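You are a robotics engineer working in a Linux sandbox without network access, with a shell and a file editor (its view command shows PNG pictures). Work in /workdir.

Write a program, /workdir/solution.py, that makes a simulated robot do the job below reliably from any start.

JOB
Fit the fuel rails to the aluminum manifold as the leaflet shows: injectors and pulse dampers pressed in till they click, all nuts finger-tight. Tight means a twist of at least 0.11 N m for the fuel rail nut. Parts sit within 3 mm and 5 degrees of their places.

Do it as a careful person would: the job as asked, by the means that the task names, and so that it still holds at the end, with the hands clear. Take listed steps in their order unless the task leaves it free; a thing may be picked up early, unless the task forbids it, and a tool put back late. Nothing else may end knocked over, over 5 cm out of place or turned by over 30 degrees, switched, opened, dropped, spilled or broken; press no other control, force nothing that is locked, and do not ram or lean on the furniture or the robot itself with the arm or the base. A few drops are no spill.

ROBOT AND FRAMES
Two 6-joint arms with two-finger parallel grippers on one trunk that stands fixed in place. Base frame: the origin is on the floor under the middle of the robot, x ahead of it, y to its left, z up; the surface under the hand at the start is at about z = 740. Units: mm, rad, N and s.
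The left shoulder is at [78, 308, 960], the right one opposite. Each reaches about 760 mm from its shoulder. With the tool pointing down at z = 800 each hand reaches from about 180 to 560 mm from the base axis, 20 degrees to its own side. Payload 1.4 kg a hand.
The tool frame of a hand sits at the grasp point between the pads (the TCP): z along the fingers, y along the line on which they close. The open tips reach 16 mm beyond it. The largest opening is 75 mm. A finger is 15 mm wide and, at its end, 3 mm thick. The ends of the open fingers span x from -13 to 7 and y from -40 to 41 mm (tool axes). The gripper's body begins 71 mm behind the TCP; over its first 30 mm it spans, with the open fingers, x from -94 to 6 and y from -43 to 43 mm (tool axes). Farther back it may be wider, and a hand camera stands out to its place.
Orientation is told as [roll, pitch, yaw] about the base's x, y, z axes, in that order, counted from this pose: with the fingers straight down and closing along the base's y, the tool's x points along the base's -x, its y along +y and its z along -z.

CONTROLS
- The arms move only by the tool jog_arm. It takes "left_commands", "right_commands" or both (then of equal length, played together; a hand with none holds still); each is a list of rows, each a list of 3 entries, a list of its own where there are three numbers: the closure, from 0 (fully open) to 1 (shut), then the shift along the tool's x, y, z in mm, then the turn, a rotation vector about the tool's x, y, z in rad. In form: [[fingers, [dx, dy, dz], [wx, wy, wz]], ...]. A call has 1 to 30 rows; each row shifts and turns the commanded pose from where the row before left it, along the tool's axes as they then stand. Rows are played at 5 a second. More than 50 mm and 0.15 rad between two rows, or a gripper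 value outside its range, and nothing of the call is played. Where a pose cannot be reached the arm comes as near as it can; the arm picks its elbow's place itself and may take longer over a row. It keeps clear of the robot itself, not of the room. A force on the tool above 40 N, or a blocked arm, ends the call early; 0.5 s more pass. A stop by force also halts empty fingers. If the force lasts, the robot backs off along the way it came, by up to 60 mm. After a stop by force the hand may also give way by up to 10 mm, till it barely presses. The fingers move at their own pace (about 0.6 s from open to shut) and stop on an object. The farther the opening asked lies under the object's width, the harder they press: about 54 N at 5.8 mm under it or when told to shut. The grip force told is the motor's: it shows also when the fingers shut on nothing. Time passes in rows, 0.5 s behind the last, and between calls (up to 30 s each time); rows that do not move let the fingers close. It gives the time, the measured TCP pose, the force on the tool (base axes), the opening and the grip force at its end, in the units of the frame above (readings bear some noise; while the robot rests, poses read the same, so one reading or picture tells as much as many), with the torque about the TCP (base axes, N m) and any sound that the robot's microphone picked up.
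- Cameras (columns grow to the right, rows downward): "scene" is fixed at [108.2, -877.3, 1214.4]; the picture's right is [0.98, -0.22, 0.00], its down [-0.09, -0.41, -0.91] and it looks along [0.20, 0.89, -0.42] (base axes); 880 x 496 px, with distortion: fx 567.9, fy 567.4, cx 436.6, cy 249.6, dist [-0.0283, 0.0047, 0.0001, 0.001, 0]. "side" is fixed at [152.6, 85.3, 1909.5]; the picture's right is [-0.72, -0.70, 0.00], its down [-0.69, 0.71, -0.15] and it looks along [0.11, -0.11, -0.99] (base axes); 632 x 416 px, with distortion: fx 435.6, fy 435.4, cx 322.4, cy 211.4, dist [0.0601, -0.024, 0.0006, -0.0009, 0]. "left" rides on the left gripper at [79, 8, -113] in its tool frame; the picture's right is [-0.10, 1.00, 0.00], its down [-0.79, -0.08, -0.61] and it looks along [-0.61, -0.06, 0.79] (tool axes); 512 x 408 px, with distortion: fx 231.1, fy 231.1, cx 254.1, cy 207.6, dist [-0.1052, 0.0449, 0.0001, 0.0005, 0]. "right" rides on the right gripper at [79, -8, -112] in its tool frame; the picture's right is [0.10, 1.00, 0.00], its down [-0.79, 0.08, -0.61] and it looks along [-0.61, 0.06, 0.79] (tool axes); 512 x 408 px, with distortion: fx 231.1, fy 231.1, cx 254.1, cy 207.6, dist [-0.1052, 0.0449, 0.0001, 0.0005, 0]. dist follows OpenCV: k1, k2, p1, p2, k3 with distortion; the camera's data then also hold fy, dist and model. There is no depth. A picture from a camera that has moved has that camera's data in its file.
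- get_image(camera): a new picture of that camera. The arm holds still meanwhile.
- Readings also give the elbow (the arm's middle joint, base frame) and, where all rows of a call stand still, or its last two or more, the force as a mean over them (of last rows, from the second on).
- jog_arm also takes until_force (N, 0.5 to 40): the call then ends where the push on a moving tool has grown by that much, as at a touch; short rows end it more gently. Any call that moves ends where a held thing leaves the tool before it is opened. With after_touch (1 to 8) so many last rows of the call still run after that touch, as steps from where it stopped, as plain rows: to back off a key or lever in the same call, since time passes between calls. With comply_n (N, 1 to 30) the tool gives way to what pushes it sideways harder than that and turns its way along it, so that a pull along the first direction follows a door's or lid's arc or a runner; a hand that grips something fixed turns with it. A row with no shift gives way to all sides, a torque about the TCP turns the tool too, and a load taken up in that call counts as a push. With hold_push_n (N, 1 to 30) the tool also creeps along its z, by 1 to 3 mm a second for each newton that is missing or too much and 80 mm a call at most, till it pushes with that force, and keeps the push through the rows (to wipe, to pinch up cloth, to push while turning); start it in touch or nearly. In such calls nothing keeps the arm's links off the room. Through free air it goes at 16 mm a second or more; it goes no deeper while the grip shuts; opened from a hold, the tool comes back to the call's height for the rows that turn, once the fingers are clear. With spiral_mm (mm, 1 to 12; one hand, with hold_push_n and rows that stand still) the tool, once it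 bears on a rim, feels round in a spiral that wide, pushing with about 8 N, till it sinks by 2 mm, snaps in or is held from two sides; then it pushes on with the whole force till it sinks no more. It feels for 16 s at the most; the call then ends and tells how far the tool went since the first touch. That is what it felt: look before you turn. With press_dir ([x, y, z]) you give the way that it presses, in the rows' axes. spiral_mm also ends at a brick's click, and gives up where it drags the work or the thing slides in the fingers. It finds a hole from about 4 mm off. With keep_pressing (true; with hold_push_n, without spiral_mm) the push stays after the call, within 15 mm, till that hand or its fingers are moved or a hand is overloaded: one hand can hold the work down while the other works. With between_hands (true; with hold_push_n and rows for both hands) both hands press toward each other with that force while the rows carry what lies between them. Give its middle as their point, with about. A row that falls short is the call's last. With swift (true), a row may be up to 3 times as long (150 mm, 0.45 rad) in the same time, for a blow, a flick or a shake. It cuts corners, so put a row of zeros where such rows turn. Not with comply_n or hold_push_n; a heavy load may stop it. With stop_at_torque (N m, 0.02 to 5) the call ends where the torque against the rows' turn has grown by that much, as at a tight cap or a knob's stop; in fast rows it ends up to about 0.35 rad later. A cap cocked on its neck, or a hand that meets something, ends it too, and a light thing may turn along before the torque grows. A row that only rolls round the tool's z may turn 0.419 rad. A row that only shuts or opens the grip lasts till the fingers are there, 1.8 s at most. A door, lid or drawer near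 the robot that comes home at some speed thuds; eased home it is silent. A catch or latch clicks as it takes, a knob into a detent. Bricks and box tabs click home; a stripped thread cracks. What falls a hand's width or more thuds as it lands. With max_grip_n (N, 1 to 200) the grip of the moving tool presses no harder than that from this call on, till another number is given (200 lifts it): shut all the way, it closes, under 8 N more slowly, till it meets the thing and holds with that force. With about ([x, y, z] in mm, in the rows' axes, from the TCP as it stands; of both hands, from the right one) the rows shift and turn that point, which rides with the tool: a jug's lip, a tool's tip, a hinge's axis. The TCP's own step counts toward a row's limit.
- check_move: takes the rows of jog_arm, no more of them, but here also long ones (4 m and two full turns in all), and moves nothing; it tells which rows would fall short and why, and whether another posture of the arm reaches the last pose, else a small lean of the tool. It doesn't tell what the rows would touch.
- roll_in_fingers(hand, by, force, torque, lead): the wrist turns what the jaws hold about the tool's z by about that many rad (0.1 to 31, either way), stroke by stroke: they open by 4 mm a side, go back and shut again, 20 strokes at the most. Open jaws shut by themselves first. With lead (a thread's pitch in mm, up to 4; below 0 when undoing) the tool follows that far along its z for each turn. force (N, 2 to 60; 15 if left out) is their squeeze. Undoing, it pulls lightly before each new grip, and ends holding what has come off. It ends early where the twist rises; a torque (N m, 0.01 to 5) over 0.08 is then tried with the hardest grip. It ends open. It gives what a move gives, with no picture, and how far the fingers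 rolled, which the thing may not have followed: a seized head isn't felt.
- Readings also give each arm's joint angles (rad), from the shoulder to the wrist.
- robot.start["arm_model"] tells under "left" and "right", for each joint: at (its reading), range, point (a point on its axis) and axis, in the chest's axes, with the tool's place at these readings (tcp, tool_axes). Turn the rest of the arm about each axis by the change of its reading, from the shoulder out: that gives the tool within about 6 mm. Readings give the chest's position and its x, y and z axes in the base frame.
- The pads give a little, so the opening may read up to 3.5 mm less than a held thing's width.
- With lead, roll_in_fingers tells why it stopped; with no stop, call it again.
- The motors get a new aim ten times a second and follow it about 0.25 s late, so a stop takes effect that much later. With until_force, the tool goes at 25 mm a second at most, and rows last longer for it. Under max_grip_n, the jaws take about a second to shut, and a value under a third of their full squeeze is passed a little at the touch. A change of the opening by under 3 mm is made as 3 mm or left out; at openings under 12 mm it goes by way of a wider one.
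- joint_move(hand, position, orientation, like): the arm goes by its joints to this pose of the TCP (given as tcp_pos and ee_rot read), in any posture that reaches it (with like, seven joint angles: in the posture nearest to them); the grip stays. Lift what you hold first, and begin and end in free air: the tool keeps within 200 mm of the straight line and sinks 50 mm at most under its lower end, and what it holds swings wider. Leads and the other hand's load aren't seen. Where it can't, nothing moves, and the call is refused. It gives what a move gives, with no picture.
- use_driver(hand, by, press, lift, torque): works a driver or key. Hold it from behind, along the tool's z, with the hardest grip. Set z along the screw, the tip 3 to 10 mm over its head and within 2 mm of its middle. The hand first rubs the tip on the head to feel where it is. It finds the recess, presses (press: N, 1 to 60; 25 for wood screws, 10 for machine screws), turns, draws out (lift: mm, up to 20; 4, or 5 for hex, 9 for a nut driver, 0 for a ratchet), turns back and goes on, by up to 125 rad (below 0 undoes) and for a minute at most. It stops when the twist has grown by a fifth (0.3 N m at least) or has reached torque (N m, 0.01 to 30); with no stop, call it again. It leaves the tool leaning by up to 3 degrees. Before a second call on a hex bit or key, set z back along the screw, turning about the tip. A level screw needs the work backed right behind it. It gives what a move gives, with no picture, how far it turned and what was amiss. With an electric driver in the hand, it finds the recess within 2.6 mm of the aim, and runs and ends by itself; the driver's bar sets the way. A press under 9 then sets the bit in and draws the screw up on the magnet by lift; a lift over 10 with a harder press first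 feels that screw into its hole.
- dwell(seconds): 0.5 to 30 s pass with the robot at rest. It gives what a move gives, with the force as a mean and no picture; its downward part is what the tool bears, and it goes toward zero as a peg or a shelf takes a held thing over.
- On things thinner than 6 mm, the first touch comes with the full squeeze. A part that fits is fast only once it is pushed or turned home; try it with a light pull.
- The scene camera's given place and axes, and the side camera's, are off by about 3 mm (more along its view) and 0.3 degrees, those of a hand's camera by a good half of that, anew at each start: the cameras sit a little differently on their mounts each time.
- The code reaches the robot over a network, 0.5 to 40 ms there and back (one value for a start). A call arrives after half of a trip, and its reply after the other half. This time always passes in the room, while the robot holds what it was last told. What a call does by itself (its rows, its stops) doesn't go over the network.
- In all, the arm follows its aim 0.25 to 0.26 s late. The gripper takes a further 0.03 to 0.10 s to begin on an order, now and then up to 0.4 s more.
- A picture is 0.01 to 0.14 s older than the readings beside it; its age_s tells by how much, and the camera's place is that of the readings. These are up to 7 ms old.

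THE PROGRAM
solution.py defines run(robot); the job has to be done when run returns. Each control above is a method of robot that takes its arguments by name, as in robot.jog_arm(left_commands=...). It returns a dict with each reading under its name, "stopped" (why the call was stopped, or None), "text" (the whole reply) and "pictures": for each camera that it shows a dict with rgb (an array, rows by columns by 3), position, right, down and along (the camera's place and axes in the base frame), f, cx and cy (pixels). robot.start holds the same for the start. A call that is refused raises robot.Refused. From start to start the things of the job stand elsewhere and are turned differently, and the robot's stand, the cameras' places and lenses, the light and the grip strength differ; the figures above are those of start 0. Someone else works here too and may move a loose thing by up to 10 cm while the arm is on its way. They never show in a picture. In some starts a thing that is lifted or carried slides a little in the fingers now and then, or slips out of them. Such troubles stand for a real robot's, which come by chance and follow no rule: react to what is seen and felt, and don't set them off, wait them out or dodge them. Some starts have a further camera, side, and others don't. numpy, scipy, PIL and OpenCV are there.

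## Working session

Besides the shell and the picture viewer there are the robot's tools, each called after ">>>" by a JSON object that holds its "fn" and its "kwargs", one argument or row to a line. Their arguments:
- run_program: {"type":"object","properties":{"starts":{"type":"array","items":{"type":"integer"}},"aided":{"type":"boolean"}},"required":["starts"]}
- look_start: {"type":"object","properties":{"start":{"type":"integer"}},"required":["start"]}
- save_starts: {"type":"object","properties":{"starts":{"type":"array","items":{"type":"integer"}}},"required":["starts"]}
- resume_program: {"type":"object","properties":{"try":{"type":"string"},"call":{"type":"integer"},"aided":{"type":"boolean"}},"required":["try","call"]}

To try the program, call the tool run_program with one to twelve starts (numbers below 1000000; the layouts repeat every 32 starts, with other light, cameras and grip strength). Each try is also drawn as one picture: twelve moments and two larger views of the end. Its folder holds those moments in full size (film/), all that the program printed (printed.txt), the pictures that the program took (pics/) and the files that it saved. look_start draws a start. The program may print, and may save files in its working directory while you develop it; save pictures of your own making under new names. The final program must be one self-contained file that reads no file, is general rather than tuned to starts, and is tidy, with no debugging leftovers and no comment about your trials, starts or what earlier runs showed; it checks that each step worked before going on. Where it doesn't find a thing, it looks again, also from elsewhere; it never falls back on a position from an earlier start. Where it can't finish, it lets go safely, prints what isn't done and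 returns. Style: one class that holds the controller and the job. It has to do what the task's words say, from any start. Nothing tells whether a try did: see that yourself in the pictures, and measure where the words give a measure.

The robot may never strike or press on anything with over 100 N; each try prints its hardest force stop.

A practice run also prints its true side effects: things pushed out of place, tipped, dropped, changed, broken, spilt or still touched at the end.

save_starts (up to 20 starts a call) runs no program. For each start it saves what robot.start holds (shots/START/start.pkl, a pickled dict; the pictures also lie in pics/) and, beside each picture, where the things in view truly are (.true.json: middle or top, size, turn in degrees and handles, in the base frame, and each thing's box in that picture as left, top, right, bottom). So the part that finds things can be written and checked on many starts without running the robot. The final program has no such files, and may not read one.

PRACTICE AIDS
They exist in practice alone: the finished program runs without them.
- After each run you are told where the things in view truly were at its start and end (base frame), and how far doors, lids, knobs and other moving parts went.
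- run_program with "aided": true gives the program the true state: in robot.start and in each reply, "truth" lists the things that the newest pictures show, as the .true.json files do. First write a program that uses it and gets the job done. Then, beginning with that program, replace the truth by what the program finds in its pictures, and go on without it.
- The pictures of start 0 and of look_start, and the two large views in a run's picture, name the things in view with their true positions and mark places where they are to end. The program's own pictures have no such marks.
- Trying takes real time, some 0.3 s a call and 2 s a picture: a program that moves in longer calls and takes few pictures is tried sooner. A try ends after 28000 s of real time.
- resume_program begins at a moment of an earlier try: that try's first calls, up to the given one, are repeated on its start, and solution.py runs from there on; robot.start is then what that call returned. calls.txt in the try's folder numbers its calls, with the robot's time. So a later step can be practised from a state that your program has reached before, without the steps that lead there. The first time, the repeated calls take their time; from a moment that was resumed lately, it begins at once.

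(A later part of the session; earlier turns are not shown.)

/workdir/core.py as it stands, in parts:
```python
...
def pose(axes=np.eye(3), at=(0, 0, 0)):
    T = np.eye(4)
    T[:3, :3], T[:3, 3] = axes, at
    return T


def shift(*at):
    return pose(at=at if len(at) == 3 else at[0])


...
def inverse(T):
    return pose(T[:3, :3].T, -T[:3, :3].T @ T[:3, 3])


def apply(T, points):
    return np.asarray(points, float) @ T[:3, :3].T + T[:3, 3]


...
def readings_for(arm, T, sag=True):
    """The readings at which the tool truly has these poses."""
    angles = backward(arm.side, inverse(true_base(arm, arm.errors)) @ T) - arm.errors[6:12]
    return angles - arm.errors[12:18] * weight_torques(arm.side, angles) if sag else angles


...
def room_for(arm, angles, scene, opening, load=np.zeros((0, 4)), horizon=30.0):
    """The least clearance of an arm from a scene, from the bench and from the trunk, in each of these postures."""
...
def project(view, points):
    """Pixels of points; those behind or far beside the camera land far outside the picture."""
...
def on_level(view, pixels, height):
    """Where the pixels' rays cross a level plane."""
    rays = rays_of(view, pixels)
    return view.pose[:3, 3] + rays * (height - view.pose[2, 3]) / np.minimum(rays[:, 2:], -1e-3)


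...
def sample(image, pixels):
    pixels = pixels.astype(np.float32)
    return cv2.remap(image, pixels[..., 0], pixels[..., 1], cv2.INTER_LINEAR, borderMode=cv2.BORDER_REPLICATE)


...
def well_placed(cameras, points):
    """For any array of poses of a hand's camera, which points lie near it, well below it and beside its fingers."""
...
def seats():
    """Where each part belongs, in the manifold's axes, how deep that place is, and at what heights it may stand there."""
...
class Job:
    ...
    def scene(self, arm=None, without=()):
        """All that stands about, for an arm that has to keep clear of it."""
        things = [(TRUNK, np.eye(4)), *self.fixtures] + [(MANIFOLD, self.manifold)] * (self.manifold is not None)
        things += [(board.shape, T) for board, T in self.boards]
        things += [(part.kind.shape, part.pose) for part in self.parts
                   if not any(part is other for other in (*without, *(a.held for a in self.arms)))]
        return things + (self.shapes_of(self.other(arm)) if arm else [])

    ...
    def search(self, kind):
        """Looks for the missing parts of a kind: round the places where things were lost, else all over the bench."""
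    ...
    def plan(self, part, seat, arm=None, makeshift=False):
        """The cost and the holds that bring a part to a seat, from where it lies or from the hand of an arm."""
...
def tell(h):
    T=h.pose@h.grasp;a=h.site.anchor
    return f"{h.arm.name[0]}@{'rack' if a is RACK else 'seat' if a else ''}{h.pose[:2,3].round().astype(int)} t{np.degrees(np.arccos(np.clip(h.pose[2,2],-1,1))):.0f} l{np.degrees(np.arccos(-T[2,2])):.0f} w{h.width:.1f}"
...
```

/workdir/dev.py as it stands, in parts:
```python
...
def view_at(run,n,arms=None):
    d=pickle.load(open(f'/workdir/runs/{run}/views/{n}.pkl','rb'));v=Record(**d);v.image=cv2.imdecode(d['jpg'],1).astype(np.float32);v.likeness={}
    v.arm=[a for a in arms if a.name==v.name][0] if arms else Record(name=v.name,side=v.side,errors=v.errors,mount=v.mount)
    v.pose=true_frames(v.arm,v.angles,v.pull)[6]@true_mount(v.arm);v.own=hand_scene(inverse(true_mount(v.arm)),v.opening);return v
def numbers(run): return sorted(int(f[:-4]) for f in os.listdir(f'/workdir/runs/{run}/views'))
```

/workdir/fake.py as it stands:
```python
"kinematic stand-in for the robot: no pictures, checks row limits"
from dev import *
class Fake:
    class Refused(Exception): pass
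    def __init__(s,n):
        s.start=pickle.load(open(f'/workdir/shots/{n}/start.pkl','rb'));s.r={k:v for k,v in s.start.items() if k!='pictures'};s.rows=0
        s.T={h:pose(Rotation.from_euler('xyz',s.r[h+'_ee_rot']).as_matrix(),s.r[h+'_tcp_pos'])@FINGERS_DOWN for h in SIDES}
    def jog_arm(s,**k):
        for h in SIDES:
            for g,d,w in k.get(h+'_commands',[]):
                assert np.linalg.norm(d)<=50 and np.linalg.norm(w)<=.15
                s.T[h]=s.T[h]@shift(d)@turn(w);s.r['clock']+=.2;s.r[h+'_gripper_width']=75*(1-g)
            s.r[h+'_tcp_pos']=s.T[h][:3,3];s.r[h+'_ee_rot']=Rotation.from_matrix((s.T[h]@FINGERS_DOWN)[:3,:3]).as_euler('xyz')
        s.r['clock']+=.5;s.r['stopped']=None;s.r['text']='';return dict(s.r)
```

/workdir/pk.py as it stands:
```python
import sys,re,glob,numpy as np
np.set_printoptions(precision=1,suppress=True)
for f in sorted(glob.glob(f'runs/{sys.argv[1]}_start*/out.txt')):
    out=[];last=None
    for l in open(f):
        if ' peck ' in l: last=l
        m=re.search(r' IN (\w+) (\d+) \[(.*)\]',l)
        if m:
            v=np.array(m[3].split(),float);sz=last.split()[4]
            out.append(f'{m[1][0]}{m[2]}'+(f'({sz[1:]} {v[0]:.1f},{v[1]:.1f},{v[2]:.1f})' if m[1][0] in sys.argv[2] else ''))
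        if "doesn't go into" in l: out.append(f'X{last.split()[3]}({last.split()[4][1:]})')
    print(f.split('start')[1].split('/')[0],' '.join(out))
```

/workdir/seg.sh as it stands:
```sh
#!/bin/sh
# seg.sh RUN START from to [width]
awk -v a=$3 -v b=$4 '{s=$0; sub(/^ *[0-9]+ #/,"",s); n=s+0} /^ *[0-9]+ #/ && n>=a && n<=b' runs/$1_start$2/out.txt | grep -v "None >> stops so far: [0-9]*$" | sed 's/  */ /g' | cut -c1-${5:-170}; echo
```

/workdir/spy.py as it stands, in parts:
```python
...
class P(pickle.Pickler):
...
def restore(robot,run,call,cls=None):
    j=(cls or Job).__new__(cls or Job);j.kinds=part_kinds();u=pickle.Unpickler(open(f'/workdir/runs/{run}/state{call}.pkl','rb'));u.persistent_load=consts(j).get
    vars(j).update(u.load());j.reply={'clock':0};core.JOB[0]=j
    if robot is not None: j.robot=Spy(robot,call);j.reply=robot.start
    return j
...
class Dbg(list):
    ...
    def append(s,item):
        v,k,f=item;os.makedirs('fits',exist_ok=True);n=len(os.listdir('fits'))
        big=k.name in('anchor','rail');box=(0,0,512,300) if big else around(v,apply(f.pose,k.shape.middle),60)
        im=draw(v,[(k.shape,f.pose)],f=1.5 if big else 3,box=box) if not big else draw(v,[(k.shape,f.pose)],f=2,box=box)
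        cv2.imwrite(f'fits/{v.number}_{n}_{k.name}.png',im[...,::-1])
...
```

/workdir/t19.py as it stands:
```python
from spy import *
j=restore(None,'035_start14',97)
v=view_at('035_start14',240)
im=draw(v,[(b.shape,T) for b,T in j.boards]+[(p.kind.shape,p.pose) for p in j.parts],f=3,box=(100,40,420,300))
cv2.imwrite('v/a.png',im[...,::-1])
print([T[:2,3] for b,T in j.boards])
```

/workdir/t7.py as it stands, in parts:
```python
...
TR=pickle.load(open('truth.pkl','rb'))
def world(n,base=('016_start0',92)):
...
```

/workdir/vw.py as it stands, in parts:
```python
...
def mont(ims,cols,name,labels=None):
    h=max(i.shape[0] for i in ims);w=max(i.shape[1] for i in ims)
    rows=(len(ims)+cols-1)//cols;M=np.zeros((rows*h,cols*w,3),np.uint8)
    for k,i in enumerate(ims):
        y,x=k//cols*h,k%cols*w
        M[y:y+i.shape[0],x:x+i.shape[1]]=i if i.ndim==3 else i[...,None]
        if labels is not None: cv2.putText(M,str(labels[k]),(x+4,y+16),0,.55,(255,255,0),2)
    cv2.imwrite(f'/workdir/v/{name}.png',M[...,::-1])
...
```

View /workdir/v/a.png

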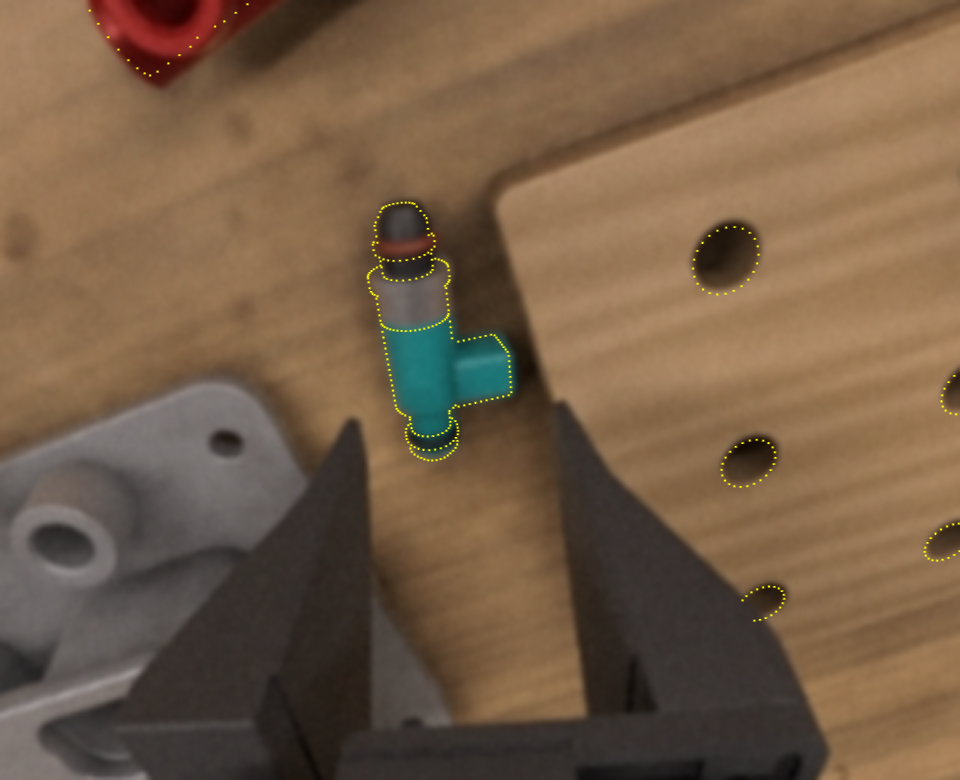

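```bash
cd /workdir; cat >> t19.py <<'E'
T=j.boards[0][1]
px=np.array([(497,205),(525,300),(553,395),(520,180),(700,118),(900,48)])/3+[100,40]
print(apply(inverse(T),on_level(v,px,762.4)))
p=[p for p in j.parts if abs(p.pose[0,3]-444)<5][0]
seat=j.seats['injector'][2]
core.log=lambda *a:0
c,H=j.plan(p,seat);h=H[0];print(c,core.tell(h),(h.pose@h.grasp)[:3],h.play)
ang=readings_for(h.arm,h.pose@h.grasp@np.array([shift(0,0,-b) for b in (0,5,10,15,20,30)]))
for pl in (9,12,15,18): print(pl,room_for(h.arm,ang,j.scene(without=[p]),h.width+pl,horizon=4),room_for(h.arm,ang,[(RACK.shape,T)],h.width+pl,horizon=4))
E
python3 t19.py
```

```text
[array([534.73, 396.04]), array([ 535.96, -194.36])]
[[-86.3  -75.55  22.4 ]
 [-64.87 -75.77  22.4 ]
 [-39.7  -75.92  22.4 ]
 [-89.36 -69.72  22.4 ]
 [-88.68 -32.28  22.4 ]
 [-88.23   8.41  22.4 ]]
16.753816532479295 l@[444 301] t91 l6 w29.8 [[ -0.97   0.23   0.01 488.37]
 [  0.23   0.97   0.1  296.11]
 [  0.02   0.1   -0.99 761.08]] 9.0
9 [2.83 4.   4.   4.   4.   4.  ] [2.83 4.   4.   4.   4.   4.  ]
12 [2.68 4.   4.   4.   4.   4.  ] [2.68 4.   4.   4.   4.   4.  ]
15 [2.44 3.07 3.63 4.   4.   4.  ] [2.44 3.07 3.63 4.   4.   4.  ]
18 [0.98 1.62 2.18 2.69 4.   4.  ] [0.98 1.62 2.18 2.69 4.   4.  ]
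```

```bash
cd /workdir; cat > t20.py <<'E'
from spy import *
ims=[]
for run,call in (('035_start10',92),('035_start14',97)):
  j=restore(None,run,call)
  V=[view_at(run,n,j.arms) for n in numbers(run) if n<call]
  for b,T in j.boards:
    g=np.stack(np.meshgrid(np.arange(-120,120,.5),np.arange(-120,120,.5),indexing='ij'),-1)[::-1,::-1];P=apply(T,np.dstack([g,np.full(g.shape[:2],b.height)]))
    acc=np.zeros(P.shape);w=np.zeros(P.shape[:2])+1e-6
    for v in V:
        ok=well_placed(v.pose,P.reshape(-1,3)).reshape(P.shape[:2])/np.linalg.norm(P-v.pose[:3,3],axis=2)**4*1e9
        acc+=sample(v.image,project(v,P))*ok[...,None];w+=ok
    im=np.clip(acc/w[...,None]*1.2,0,255).astype(np.uint8).copy()
    cv2.rectangle(im,tuple(int(240-2*h) for h in b.half[::-1]),tuple(int(240+2*h) for h in b.half[::-1]),(255,255,0),1);ims.append(im)
mont(ims,4,'a',['']*4)
E
python3 t20.py
```

```text
(no output)
```

View /workdir/v/a.png

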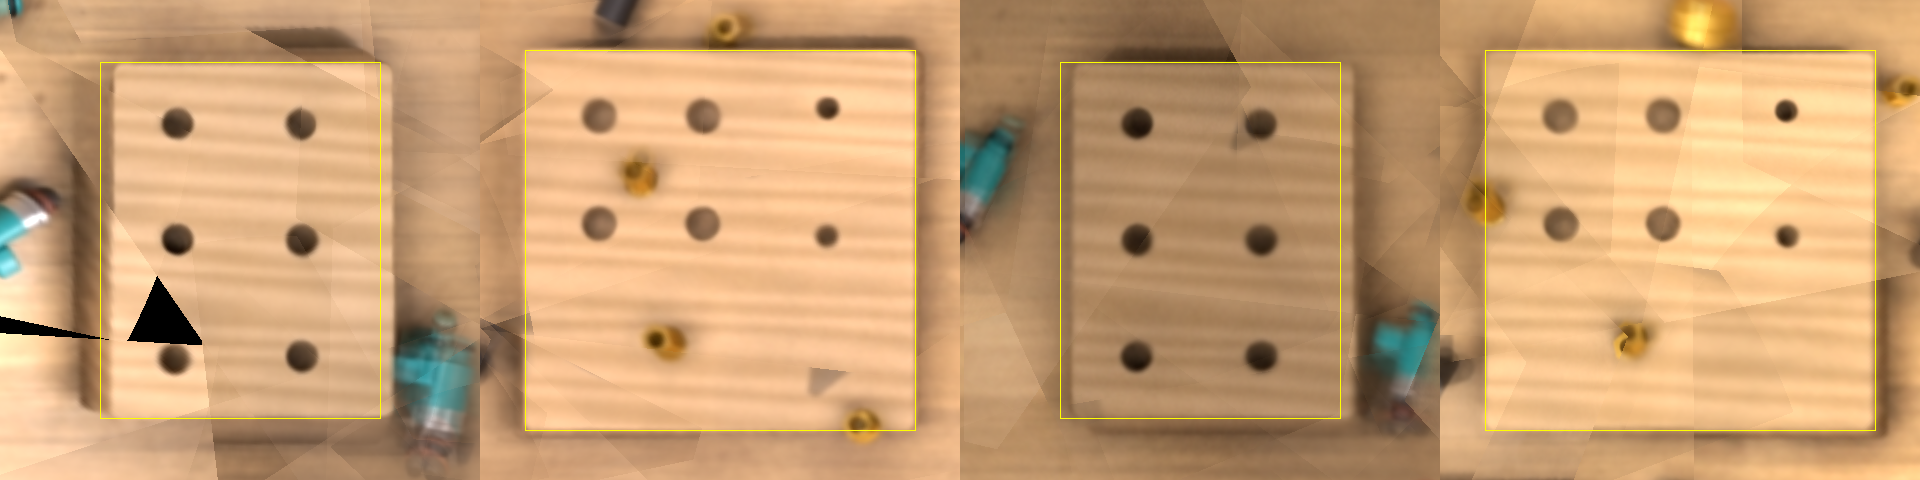

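```bash
cd /workdir; python3 pk.py 035 n
```

```text
0 i3 i1 i1 i1 i2 s1 s1 r1 X14(0.29) X14(0.3) X14(0.31) X14(0.27) n12(0.26 3.8,-1.3,-3.0) n3(0.87 -1.3,0.3,-1.5)
10 i1 i1 i1 i1 i1 i2 s1 s1 r1 n1(0.86 -1.1,1.6,-1.3) n1(0.85 0.3,-0.7,-3.4) d1
12 i1 i2 i1 i1 i1 i1 s1 s1 r1 n1(0.86 -0.3,0.2,-1.6) n1(0.86 -0.2,-0.9,-1.1) d1
14 i1 i1 i1 i1 i1 i1 s1 s1 r1 n1(0.28 0.5,-3.0,-2.2)
19 i1 i2 i1 i1 i1 i1 s1 s1 r1 n2(0.44 -1.1,-0.4,-2.8) n2(0.44 3.2,-3.0,-1.6) d1
2 i1 i1 i1 i1 i1 i1 s1 s2 X8(0.77) r3 n1(0.86 -1.1,0.7,-1.6) n1(0.73 -0.6,-0.6,-2.0) d1
22 i1 i1 i1 i1 i2 i1 s1 s1 r2 n1(0.85 -0.8,-0.4,-1.2) X14(0.93) X14(0.93) n3(0.93 0.4,-0.2,-0.1) d1
27 i2 i1 i1 i1 i1 s1 s1 r1 n1(0.32 -2.6,0.4,-3.1) X14(0.31) n12(0.31 -1.5,-0.6,2.2) X8(0.95) d2
31 i1 i1 i1 i1
4 i2 i1 i1 i1 i1 i1 s1 s1 r1 n1(0.09 2.7,-2.5,-1.4) X14(0.28) n9(0.28 3.6,-1.1,-2.9) d1
5 i1 i1 i1 i1 i1 i1 s1 s1 r2 n1(0.28 -0.7,0.4,-1.4) n3(0.17 -2.5,0.8,-2.0) d1
9 i1 i1 i1 i1 i1 i1 s2 s1 r6 n1(0.04 0.5,0.1,-1.5) n2(0.06 -0.7,-0.6,-2.1) d1
```

```bash
cd /workdir; sh seg.sh 035 10 355 440 170 | grep -v "settle [12]" | head -70
```

```text
 693 #356 PLAN nut [5.83 5.82 5.93 5.8 ] r@[ 425 -361] t0 l0 w14.2 | r@seat[ 307 -145] t0 l0 w14.2
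 710 #359 confirm nut 0.64 0.64 [-0.52 -0.29 0.29]
 714 #362 shut 13.4 14.2 18 [-0.49 0.79 -1.65]
 715 #364 grasp 0 0.55 40 [ 0.73 -0.17 0.92] [ 0.11 0.42 -0.01]
 715 #364 PLAN 2.5 r@seat[ 307 -145] t0 l0 w13.4
 715 #364 RANGE [480. 180.]
 723 #367 anchor 0.85 512 [ 0.28 0.64 0.45 -0.02 0.02 0.03]
 723 #367 grasp 7 0.51 40 [-0.22 0.01 -0.28] [0.13 0.01 0.01]
 727 #370 peck 1 -0.86 [-0.6 -0. 0. ] [-0.68 0.27 -1.15] [0. 0.5 5.1]
 732 #373 pull -0.4080852096437866
 732 #373 IN nut 1 [-1.11 1.6 -1.31]
 740 #376 STROKES right [480. 180. -6.]
 749 #379 TRUE fuel rail nut [310.0, -145.0, 854.0] [849.0, 860.0] -138.0 0
 749 #379 anchor 0.84 480 [ 0.26 0.78 0.31 0.03 -0.01 -0.02]
 749 #379 seated nut [0.32 0.96 0.88] [-0.03 -0.02 -2.47 0. -0. 0. ]
 752 #381 MISHAP tighten the fingers didn't meet the nut as they should
 754 #383 STROKES right [480. 180. -24.]
 757 #385 TRUE fuel rail nut [310.0, -145.0, 854.0] [849.0, 860.0] -138.0 0
 757 #385 anchor 0.86 354 [-0.08 0.22 0.79 0.02 0.04 -0.16]
 757 #385 seated nut [0.25 0.93 0.73] [-0.04 -0.08 -3.68 0. 0.01 0. ]
 761 #388 MISHAP tighten the fingers didn't meet the nut as they should
 764 #390 STROKES right [480. 180. -42.]
 766 #392 TRUE fuel rail nut [310.0, -145.0, 854.0] [849.0, 860.0] -138.0 0
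 766 #392 anchor 0.82 293 [-1.01 -0.48 0.5 -0.07 0. 0.08]
 766 #392 seated nut [0.31 0.94 0.88] [-0.09 -0.04 -2.08 0.01 0. -0. ]
 770 #395 settle 3 [ 0.62 -0.29 1.22]
 782 #398 stroke 0 5.9 [ -1.59 -2.44 -24.49] [15.2 15. ] 0.06
 804 #404 stroke 1 5.3 [ 0.57 0.48 -0.12] [14.7 14.7] 0.02
 826 #410 stroke 2 4.7 [ 0.13 0.38 -0.8 ] [12.2 12.2] 0.1
 836 #414 TRUE fuel rail nut [310.0, -145.0, 852.0] [847.0, 858.0] 30.0 0
 836 #414 anchor 0.82 306 [-1.83 -0.16 0.37 -0.16 -0.09 -0.06]
 836 #414 seated nut [0.43 0.71 0.9 ] [-0.15 -0.03 -4.1 0.02 -0.01 -0. ]
 850 #419 stroke 3 3.9 [-1.2 1. -0.99] [15. 14.8] 0.07
 873 #425 stroke 4 3.3 [ 0.24 0.59 -0.26] [14.7 14.7] 0.1
 895 #431 stroke 5 2.6 [ 0.33 -0.11 -0.36] [14.7 14.7] 0.08
 905 #435 TRUE fuel rail nut [310.0, -145.0, 850.0] [845.0, 856.0] -149.0 0
 905 #435 anchor 0.79 308 [-1.41 -0.05 0.32 -0.09 0. 0.09]
 905 #435 seated nut [0.44 0.73 0.92] [-0.2 -0.11 -5.47 0.05 -0. -0. ]
 917 #438 stroke 6 2.5 [ 1.21 -0.07 0.93] [15. 14.8] 0.07
```

```bash
cd /workdir; sed -n '398,412p' runs/035_start10/calls.txt | cut -c1-160; python3 - <<'E'
import re
for s in (10,12,19,2,5):
    t=[(int(l.split()[0]),l.split()[2:4]) for l in open(f'/workdir/runs/035_start{s}/out.txt') if re.match(r' *\d+ #\d+ (DONE|CHECKPOINT \d+ bear|STROKES)',l)]
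    print(s,' '.join(f"{a}{b[1][0] if b[0]=='DONE' else b[0][0]}" for a,b in t))
E
```

```text
398 782.0 s jog_arm
399 783.6 s jog_arm
400 790.2 s jog_arm
401 792.1 s jog_arm
402 793.6 s jog_arm
403 800.2 s jog_arm
404 804.0 s jog_arm
405 805.1 s jog_arm
406 811.6 s jog_arm
407 813.6 s jog_arm
408 815.3 s jog_arm
409 821.9 s jog_arm
410 825.6 s jog_arm
411 827.2 s jog_arm
412 833.7 s jog_arm
10 211C 321i 427i 569i 622s 653s 690r 740S 754S 764S 1054n 1095S 1114S 1348S 1384n 1418d
12 195C 310i 456i 584i 622s 658s 697r 752S 1015S 1041S 1077n 1110S 1127S 1145S 1405n 1458d
19 225C 336i 443i 546i 575s 605s 651r 714S 729S 738S 1022n 1099S 1348n 1386d
2 204C 311i 404i 517i 556s 603s 761r 813S 1064n 1109S 1368n 1415d
5 189C 302i 462i 617i 652s 688s 750r 840S 892S 1173n 1251S 1532n 1662d
```

```bash
cd /workdir; cat > t21.py <<'E'
import sys,re,glob
for f in sorted(sum([glob.glob(f'runs/{r}_start*/out.txt') for r in sys.argv[1:]],[])):
    on=0;s=f.split('/')[1][1:].replace('start','')
    for l in open(f):
        l=re.sub(' +',' ',l.strip())
        if 'PLAN nut' in l: on=1;print();print(s,l.split()[1],l.split('] ',1)[1].split(' | ')[0][1:],'->',l.split(' | ')[1].split()[-2] if 'seat' in l.split(' | ')[1] else 'st',end=' ')
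        elif re.search('PLAN [a-z]|STROKES',l): on=0
        elif on and ' shut ' in l: print('shut',l.split('shut ')[1].split()[0],l[l.index('['):],end=' ');g=1
        elif on and ' grasp ' in l and g: print('g',l.split()[4],l[l.index('['):l.index(']')+1],end=' ');g=0
        elif on and ' IN ' in l: print('IN',l.split()[4],end=' ')
        elif on and 'MISHAP' in l: print('X' if 'go into' in l else '!'+l.split('MISHAP')[1][6:30],end=' ')
E
python3 t21.py 035 | grep shut | cut -c1-170
```

```text
35_0 #352 @[ 318 -242] t0 l45 w14.2 -> l45 shut 13.6 [-2.25 1.1 -0.45] g 0.57 [ 1.28 -0.05 0.6 ] X X X 
35_0 #688 @[ 281 -393] t0 l45 w14.2 -> l45 shut 12.1 [-0.04 -0.58 0.25] g 0.28 [-1.27 -0.01 -0.57] X IN 12 
35_0 #1053 @[ 336 -123] t0 l0 w14.2 -> l0 shut 14.9 [ 0.05 -0.38 1.42] g 0.51 [ 2.53 -0.07 1.5 ] IN 3 
35_10 #356 @[ 425 -361] t0 l0 w14.2 -> l0 shut 13.4 [-0.49 0.79 -1.65] g 0.55 [ 0.73 -0.17 0.92] IN 1 
35_10 #499 @[ 307 -474] t0 l0 w14.2 -> l0 shut 14.8 [1.86 1.64 1.17] g 0.47 [-0.08 -0.1 0.17] IN 1 
35_12 #371 @[ 377 -271] t0 l0 w14.2 -> l0 shut 13.7 [ 0.6 -0.46 0.66] g 0.51 [ 0.24 -0.19 0.38] IN 1 
35_12 #549 @[ 235 -253] t0 l0 w14.2 -> l0 shut 12.2 [-0.3 0.1 -0.37] g 0.53 [ 0.32 -0.02 0.38] IN 1 
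35_14 #502 @[551 -97] t0 l45 w14.2 -> l45 shut 14.5 [ 2.63 -0.83 -1.61] g 0.45 [-0.3 0.14 -0.01] IN 1 
35_19 #347 @[ 603 -321] t0 l33 w14.2 -> l33 shut 11.8 [-0.04 0.85 -1.58] g 0.47 [-0.68 -0.02 0.53] IN 2 
35_19 #501 @[ 603 -387] t0 l33 w14.2 -> l33 shut 13.7 [ 0.51 -0.51 1.1 ] g 0.52 [-0.51 -0.19 -0.79] IN 2 
35_2 #416 @[ 333 -221] t0 l0 w14.2 -> l0 shut 13.8 [-0.66 0.33 -2.26] g 0.54 [-0.02 -0.09 0.57] IN 1 
35_2 #547 @[ 507 -236] t0 l12 w14.2 -> l12 shut 14.7 [ 0.08 -1.43 0.38] g 0.5 [0.74 0.25 0.39] IN 1 
35_22 #380 @[ 530 -107] t0 l0 w14.2 -> l0 shut 14.9 [1.2 1.67 2.45] g 0.51 [-0.38 -0.1 0.14] IN 1 
35_22 #515 @[ 335 -176] t0 l24 w14.2 -> l24 shut 0.0 [ 1.89 -13.21 -5.71] ! the fingers didn't meet 
35_22 #574 @[191 61] t0 l12 w14.2 -> l12 shut 11.9 [-4.96 -3.63 -2.92] g 0.46 [-1.27 0.11 -0.03] X X IN 3 
35_27 #368 @[ 483 -216] t0 l45 w14.2 -> l45 shut 13.8 [-1.7 1.33 0.54] g 0.56 [0.68 0.13 0.38] IN 1 !er out of reach 
35_27 #524 @[ 592 -398] t0 l45 w14.2 -> l45 shut 14.6 [ 1.43 -1.89 1.28] g 0.62 [ 0.56 0.03 -0.42] X IN 12 !er out of reach 
35_4 #365 @[ 433 -225] t0 l57 w15.7 -> l57 shut 11.9 [-0.57 -1.89 0.69] g 0.71 [1.16 0.07 0.48] !er stopped in row 6 (lef !er the place for the par IN 1 !er out of reach 
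35_4 #598 @[ 532 -159] t0 l45 w14.2 -> l45 shut 11.9 [0.05 0.97 1.58] g 0.4 [-1.31 0.04 -1.03] X IN 9 !er out of reach 
35_5 #410 @[ 379 -175] t0 l45 w14.2 -> l45 shut 14.6 [0.42 2.51 1.35] g 0.48 [ 1.53 -0.13 0.36] !er the part has left the 
35_5 #468 @[ 452 -230] t0 l45 w14.2 -> l45 shut 12.1 [ 0.44 -0.64 0.33] g 0.52 [-0.59 0.04 -0.1 ] IN 1 !er out of reach 
35_5 #597 @[ 566 -286] t0 l50 w16.2 -> l50 shut 14.6 [-0.65 -2.34 -0.63] g 0.43 [ 0.49 -0.16 0.56] IN 3 
35_9 #451 @[ 448 -149] t0 l57 w15.7 -> l57 shut 12.0 [-3.96 -1.85 0.38] g 0.59 [ 2.83 -0.11 1.23] IN 1 
35_9 #790 @[ 444 -188] t0 l57 w15.7 -> l57 shut 13.7 [-2.73 3.1 2.76] g 0.79 [1.62 0.01 0.24] IN 2 
```

```bash
cd /workdir; cp -r src src_ctx9; cat > t22.py <<'E'
from t7 import *
P=[];M={}
for n in range(32):
    j=world(n);M[n]=j.manifold[:2,3]
    for t in TR[n]: P.append((n,*t['centre'][:2],*(np.array(t['centre'][:2])-M[n]),min(np.hypot(t['centre'][0]-60,t['centre'][1]-s*300) for s in(1,-1))))
    print(n,M[n].astype(int),end='; ')
P=np.array(P);print();print(P.min(0),P.max(0));print(np.percentile(P[:,5],[50,90,97,99]))
pickle.dump(M,open('M.pkl','wb'))
E
python3 t22.py; grep -n "on_bench\|bench_cells" src/*.py fake.py t15.py | cut -c1-140
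```

```text
0 [400  50]; 1 [400 -50]; 2 [400  50]; 3 [400   0]; 4 [500  50]; 5 [450 100]; 6 [400   0]; 7 [400   0]; 8 [ 550 -100]; 9 [550  50]; 10 [ 400 -100]; 11 [ 500 -100]; 12 [450   0]; 13 [400  50]; 14 [550 100]; 15 [450  50]; 16 [500   0]; 17 [400   0]; 18 [450   0]; 19 [ 500 -100]; 20 [ 400 -100]; 21 [400  50]; 22 [400 100]; 23 [ 450 -100]; 24 [450 100]; 25 [400 -50]; 26 [400 100]; 27 [450   0]; 28 [450  50]; 29 [500  50]; 30 [400 -50]; 31 [550 100]; 
[   0.    172.   -570.   -228.   -507.    114.98] [ 31.   751.   565.   267.   465.   715.41]
[383.07 576.22 634.33 671.9 ]
src/e_finder.py:38:    known = ~on_bench(spots)
src/e_finder.py:66:def bench_cells():
src/e_finder.py:70:def on_bench(points, margin=0.0):
src/g_job.py:517:                if found and found.merit > (0.35 if kind.paint == "black" else 0.1) and on_bench(found.pose[:3, 3], 22):
src/g_job.py:559:        views = list(self.sweep(bench_cells(), 12))
src/g_job.py:572:        cells, leads, self.leads = bench_cells(), self.leads, []
```

```bash
cd /workdir; for x in "0 1025 1036" "9 470 485" "14 528 548" "27 384 413" "5 480 490"; do set -- $x; echo "-- $1"; sh seg.sh 035 $1 $2 $3 210 | grep -v "anchor\|TRUE\|PLAN\|grasp \|^$"; done | cut -c1-210
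```

```text
-- 0
2052 #1027 stroke 3 -0.5 [-1.33 -0.9 -1.16] [12.4 12.7 13.9] 0.22
2056 #1030 seated nut [0.33 0.7 0.92] [-0.26 -0.04 -8.48 0.01 -0.02 0. ]
2062 #1033 stroke 4 0.0 [-1.3 -0.33 -1.09] [13. 12.7 13.9] 0.27
2062 #1034 jog_arm None >> right hand out of reach, approached as far as the arm can: row 1 (row 1: the arm can't take that pose from this posture; short by 0.0 mm and 0.052 rad)
2064 #1035 MISHAP tighten out of reach
2064 #1035 STROKES left [385. 120. -36.]
-- 9
 932 #472 pull 3.4818979585498937
 932 #472 IN nut 1 [ 0.5 0.06 -1.53]
 937 #475 STROKES left [355. 60. -54.]
 942 #477 seated nut [0.46 0.99 0.89] [-0.12 -0.61 -0.35 0.01 -0.04 0. ]
 945 #480 settle 3 [2.17 2.19 1.17]
 950 #482 stroke 0 7.7 [ -0.39 -1.72 -26.37] [14.6 12.2] 0.06
 950 #483 jog_arm None >> left hand out of reach, approached as far as the arm can: row 1 (row 1: the arm is stretched; short by 0.0 mm and 0.052 rad) / stops so far: 1
 953 #484 MISHAP tighten out of reach
-- 14
 986 #528 drift [ 0.48 -0.34 0.47]
 987 #530 seated nut [0.45 0.99 0.97] [ 0.01 -0.07 -1.1 0. -0.01 0. ]
 989 #532 settle 2 [-0.4 -0.02 -3.22]
 994 #534 stroke 0 6.9 [ -0.78 -3.15 -25.79] [13.9 13.9] 0.08
 994 #535 jog_arm None >> left hand out of reach, approached as far as the arm can: row 1 (row 1: the arm can't take that pose from this posture; short by 0.0 mm and 0.07 rad) / stops so far: 1
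 997 #536 MISHAP tighten out of reach
 999 #538 STROKES left [355. 60. -54.]
1003 #540 seated nut [0.4 0.99 0.93] [ 0.01 -0.28 -0.94 0.05 -0.01 0. ]
1006 #543 settle 3 [-1.19 -0.04 -1.86]
1011 #545 stroke 0 7.1 [ -1.62 -0.76 -28.22] [13.9 13.9] 0.07
1011 #546 jog_arm None >> left hand out of reach, approached as far as the arm can: row 1 (row 1: the arm can't take that pose from this posture; short by 0.0 mm and 0.07 rad) / stops so far: 1
1014 #547 MISHAP tighten out of reach
-- 27
 750 #384 jog_arm None >> stops so far: 1, the hardest at 40 N
 751 #384 peck 1 -0.32 [-0.6 0. 0. ] [-1.55 -0.21 -2.86] [6. 0.1 7.2]
 751 #385 jog_arm None >> stops so far: 1, the hardest at 40 N
 754 #386 jog_arm None >> stops so far: 1, the hardest at 40 N
 756 #387 jog_arm None >> stops so far: 1, the hardest at 40 N
 757 #387 pull 3.254236262801669
 757 #387 IN nut 1 [-2.58 0.43 -3.09]
 757 #388 jog_arm None >> stops so far: 1, the hardest at 40 N
 762 #389 jog_arm None >> right hand out of reach, approached as far as the arm can: row 1 (row 1: the arm can't take that pose from this posture; short by 0.0 mm and 0.07 rad) / stops so far: 1, the hardest at
 764 #390 joint_move None >> stops so far: 1, the hardest at 40 N
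 765 #390 MISHAP deliver out of reach
 765 #390 STROKES right [450. 120. -30.]
 765 #391 jog_arm None >> stops so far: 1, the hardest at 40 N
 772 #392 jog_arm None >> stops so far: 1, the hardest at 40 N
 774 #393 seated nut [0.42 1. 0.97] [-0.2 0.03 0.54 0. -0. 0. ]
 774 #394 jog_arm None >> stops so far: 1, the hardest at 40 N
 776 #395 jog_arm None >> stops so far: 1, the hardest at 40 N
 777 #396 jog_arm None >> stops so far: 1, the hardest at 40 N
 779 #396 settle 3 [-0.21 0.14 0.54]
 779 #397 jog_arm None >> stops so far: 1, the hardest at 40 N
 780 #398 jog_arm None >> stops so far: 1, the hardest at 40 N
 786 #398 stroke 0 8.0 [ 2.32 -2.6 -22.22] [12.2 12.2] 0.08
 786 #399 jog_arm None >> stops so far: 1, the hardest at 40 N
 787 #400 jog_arm None >> stops so far: 1, the hardest at 40 N
 792 #401 jog_arm None >> stops so far: 1, the hardest at 40 N
 794 #402 jog_arm None >> stops so far: 1, the hardest at 40 N
 799 #402 stroke 1 7.6 [-0.9 -0.77 0.42] [12.2 12.2] 0.06
 799 #403 jog_arm None >> stops so far: 1, the hardest at 40 N
 801 #404 jog_arm None >> stops so far: 1, the hardest at 40 N
 806 #405 jog_arm None >> stops so far: 1, the hardest at 40 N
 807 #406 jog_arm None >> stops so far: 1, the hardest at 40 N
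 813 #406 stroke 2 7.2 [-0.89 -0.17 -0.03] [12.2 12.2] 0.12
 813 #407 jog_arm None >> stops so far: 1, the hardest at 40 N
 814 #408 jog_arm None >> stops so far: 1, the hardest at 40 N
 819 #409 jog_arm None >> stops so far: 1, the hardest at 40 N
 821 #410 jog_arm None >> stops so far: 1, the hardest at 40 N
 827 #410 stroke 3 6.8 [-0.2 -1.23 -0.36] [12.2 12.2] 0.1
 827 #411 jog_arm None >> right hand out of reach, approached as far as the arm can: row 1 (row 1: the arm can't take that pose from this posture; short by 0.0 mm and 0.052 rad) / stops so far: 1, the hardest a
 828 #412 joint_move None >> stops so far: 1, the hardest at 40 N
 829 #412 MISHAP tighten out of reach
 829 #413 jog_arm None >> stops so far: 1, the hardest at 40 N
-- 5
 878 #482 settle 3 [-0.05 0.1 4.37]
 879 #483 peck 1 -0.28 [-0.6 0. 0. ] [-0.39 0.13 -1.78] [ 0.7 -4.2 2.5]
 885 #486 pull 2.415463062014169
 885 #486 IN nut 1 [-0.7 0.41 -1.44]
 890 #488 jog_arm None >> left hand out of reach, approached as far as the arm can: row 1 (row 1: the arm can't take that pose from this posture; short by 0.0 mm and 0.07 rad)
 892 #489 MISHAP deliver out of reach
 892 #489 STROKES left [390. 120. -30.]
```

```bash
cd /workdir; cat runs/03[2-5]_*/out.txt | grep -o "out of reach, .*" | sed 's/row [0-9]*/row N/g; s/ \/ stops.*//' | sed -E 's/[0-9]+\.[0-9]+ rad/X rad/g' | cut -c1-190 | sort | uniq -c | sort -rn | head -20; grep -h "stopped in row" runs/03[2-5]_*/out.txt | grep MISHAP | sed -E 's/.*hand\): //' | cut -c1-70 | sort | uniq -c
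```

```text
     11 out of reach, approached as far as the arm can: row N (row N: the arm would meet the other arm; short by 21.0 mm and X rad)
     10 out of reach, approached as far as the arm can: row N (row N: the arm can't take that pose from this posture; short by 0.0 mm and X rad)
      8 out of reach, approached as far as the arm can: row N (row N: the arm would meet the other arm; short by 22.0 mm and X rad)
      2 out of reach, approached as far as the arm can: row N (row N: the arm would meet the other arm; short by 23.0 mm and X rad)
      1 out of reach, approached as far as the arm can: row N (row N: the arm would meet the robot's body; short by 5.0 mm and X rad)
      1 out of reach, approached as far as the arm can: row N (row N: the arm would meet the robot's body; short by 18.0 mm and X rad)
      1 out of reach, approached as far as the arm can: row N (row N: the arm would meet the other arm; short by 6.0 mm and X rad)
      1 out of reach, approached as far as the arm can: row N (row N: the arm would meet the other arm; short by 3.0 mm and X rad)
      1 out of reach, approached as far as the arm can: row N (row N: the arm would meet the other arm; short by 24.0 mm and X rad)
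      1 out of reach, approached as far as the arm can: row N (row N: the arm would meet the other arm; short by 19.0 mm and X rad)
      1 out of reach, approached as far as the arm can: row N (row N: the arm would meet the other arm; short by 16.0 mm and X rad)
      1 out of reach, approached as far as the arm can: row N (row N: the arm would meet the other arm; short by 14.0 mm and X rad)
      1 out of reach, approached as far as the arm can: row N (row N: the arm would meet the other arm; short by 12.0 mm and X rad)
      1 out of reach, approached as far as the arm can: row N (row N: the arm would meet the other arm; short by 10.0 mm and X rad)
      1 out of reach, approached as far as the arm can: row N (row N: the arm is stretched; short by 0.0 mm and X rad)
      1 the arm was blocked; the commanded pose is now the measured one
      1 the force on the tool passed its limit at 152 N (the readings are from
      3 the force on the tool passed its limit at 40 N (the readings are from 
      1 the force on the tool passed its limit at 50 N (the readings are from 
     17 the held thing left the tool; the commanded pose is now the measured o
```

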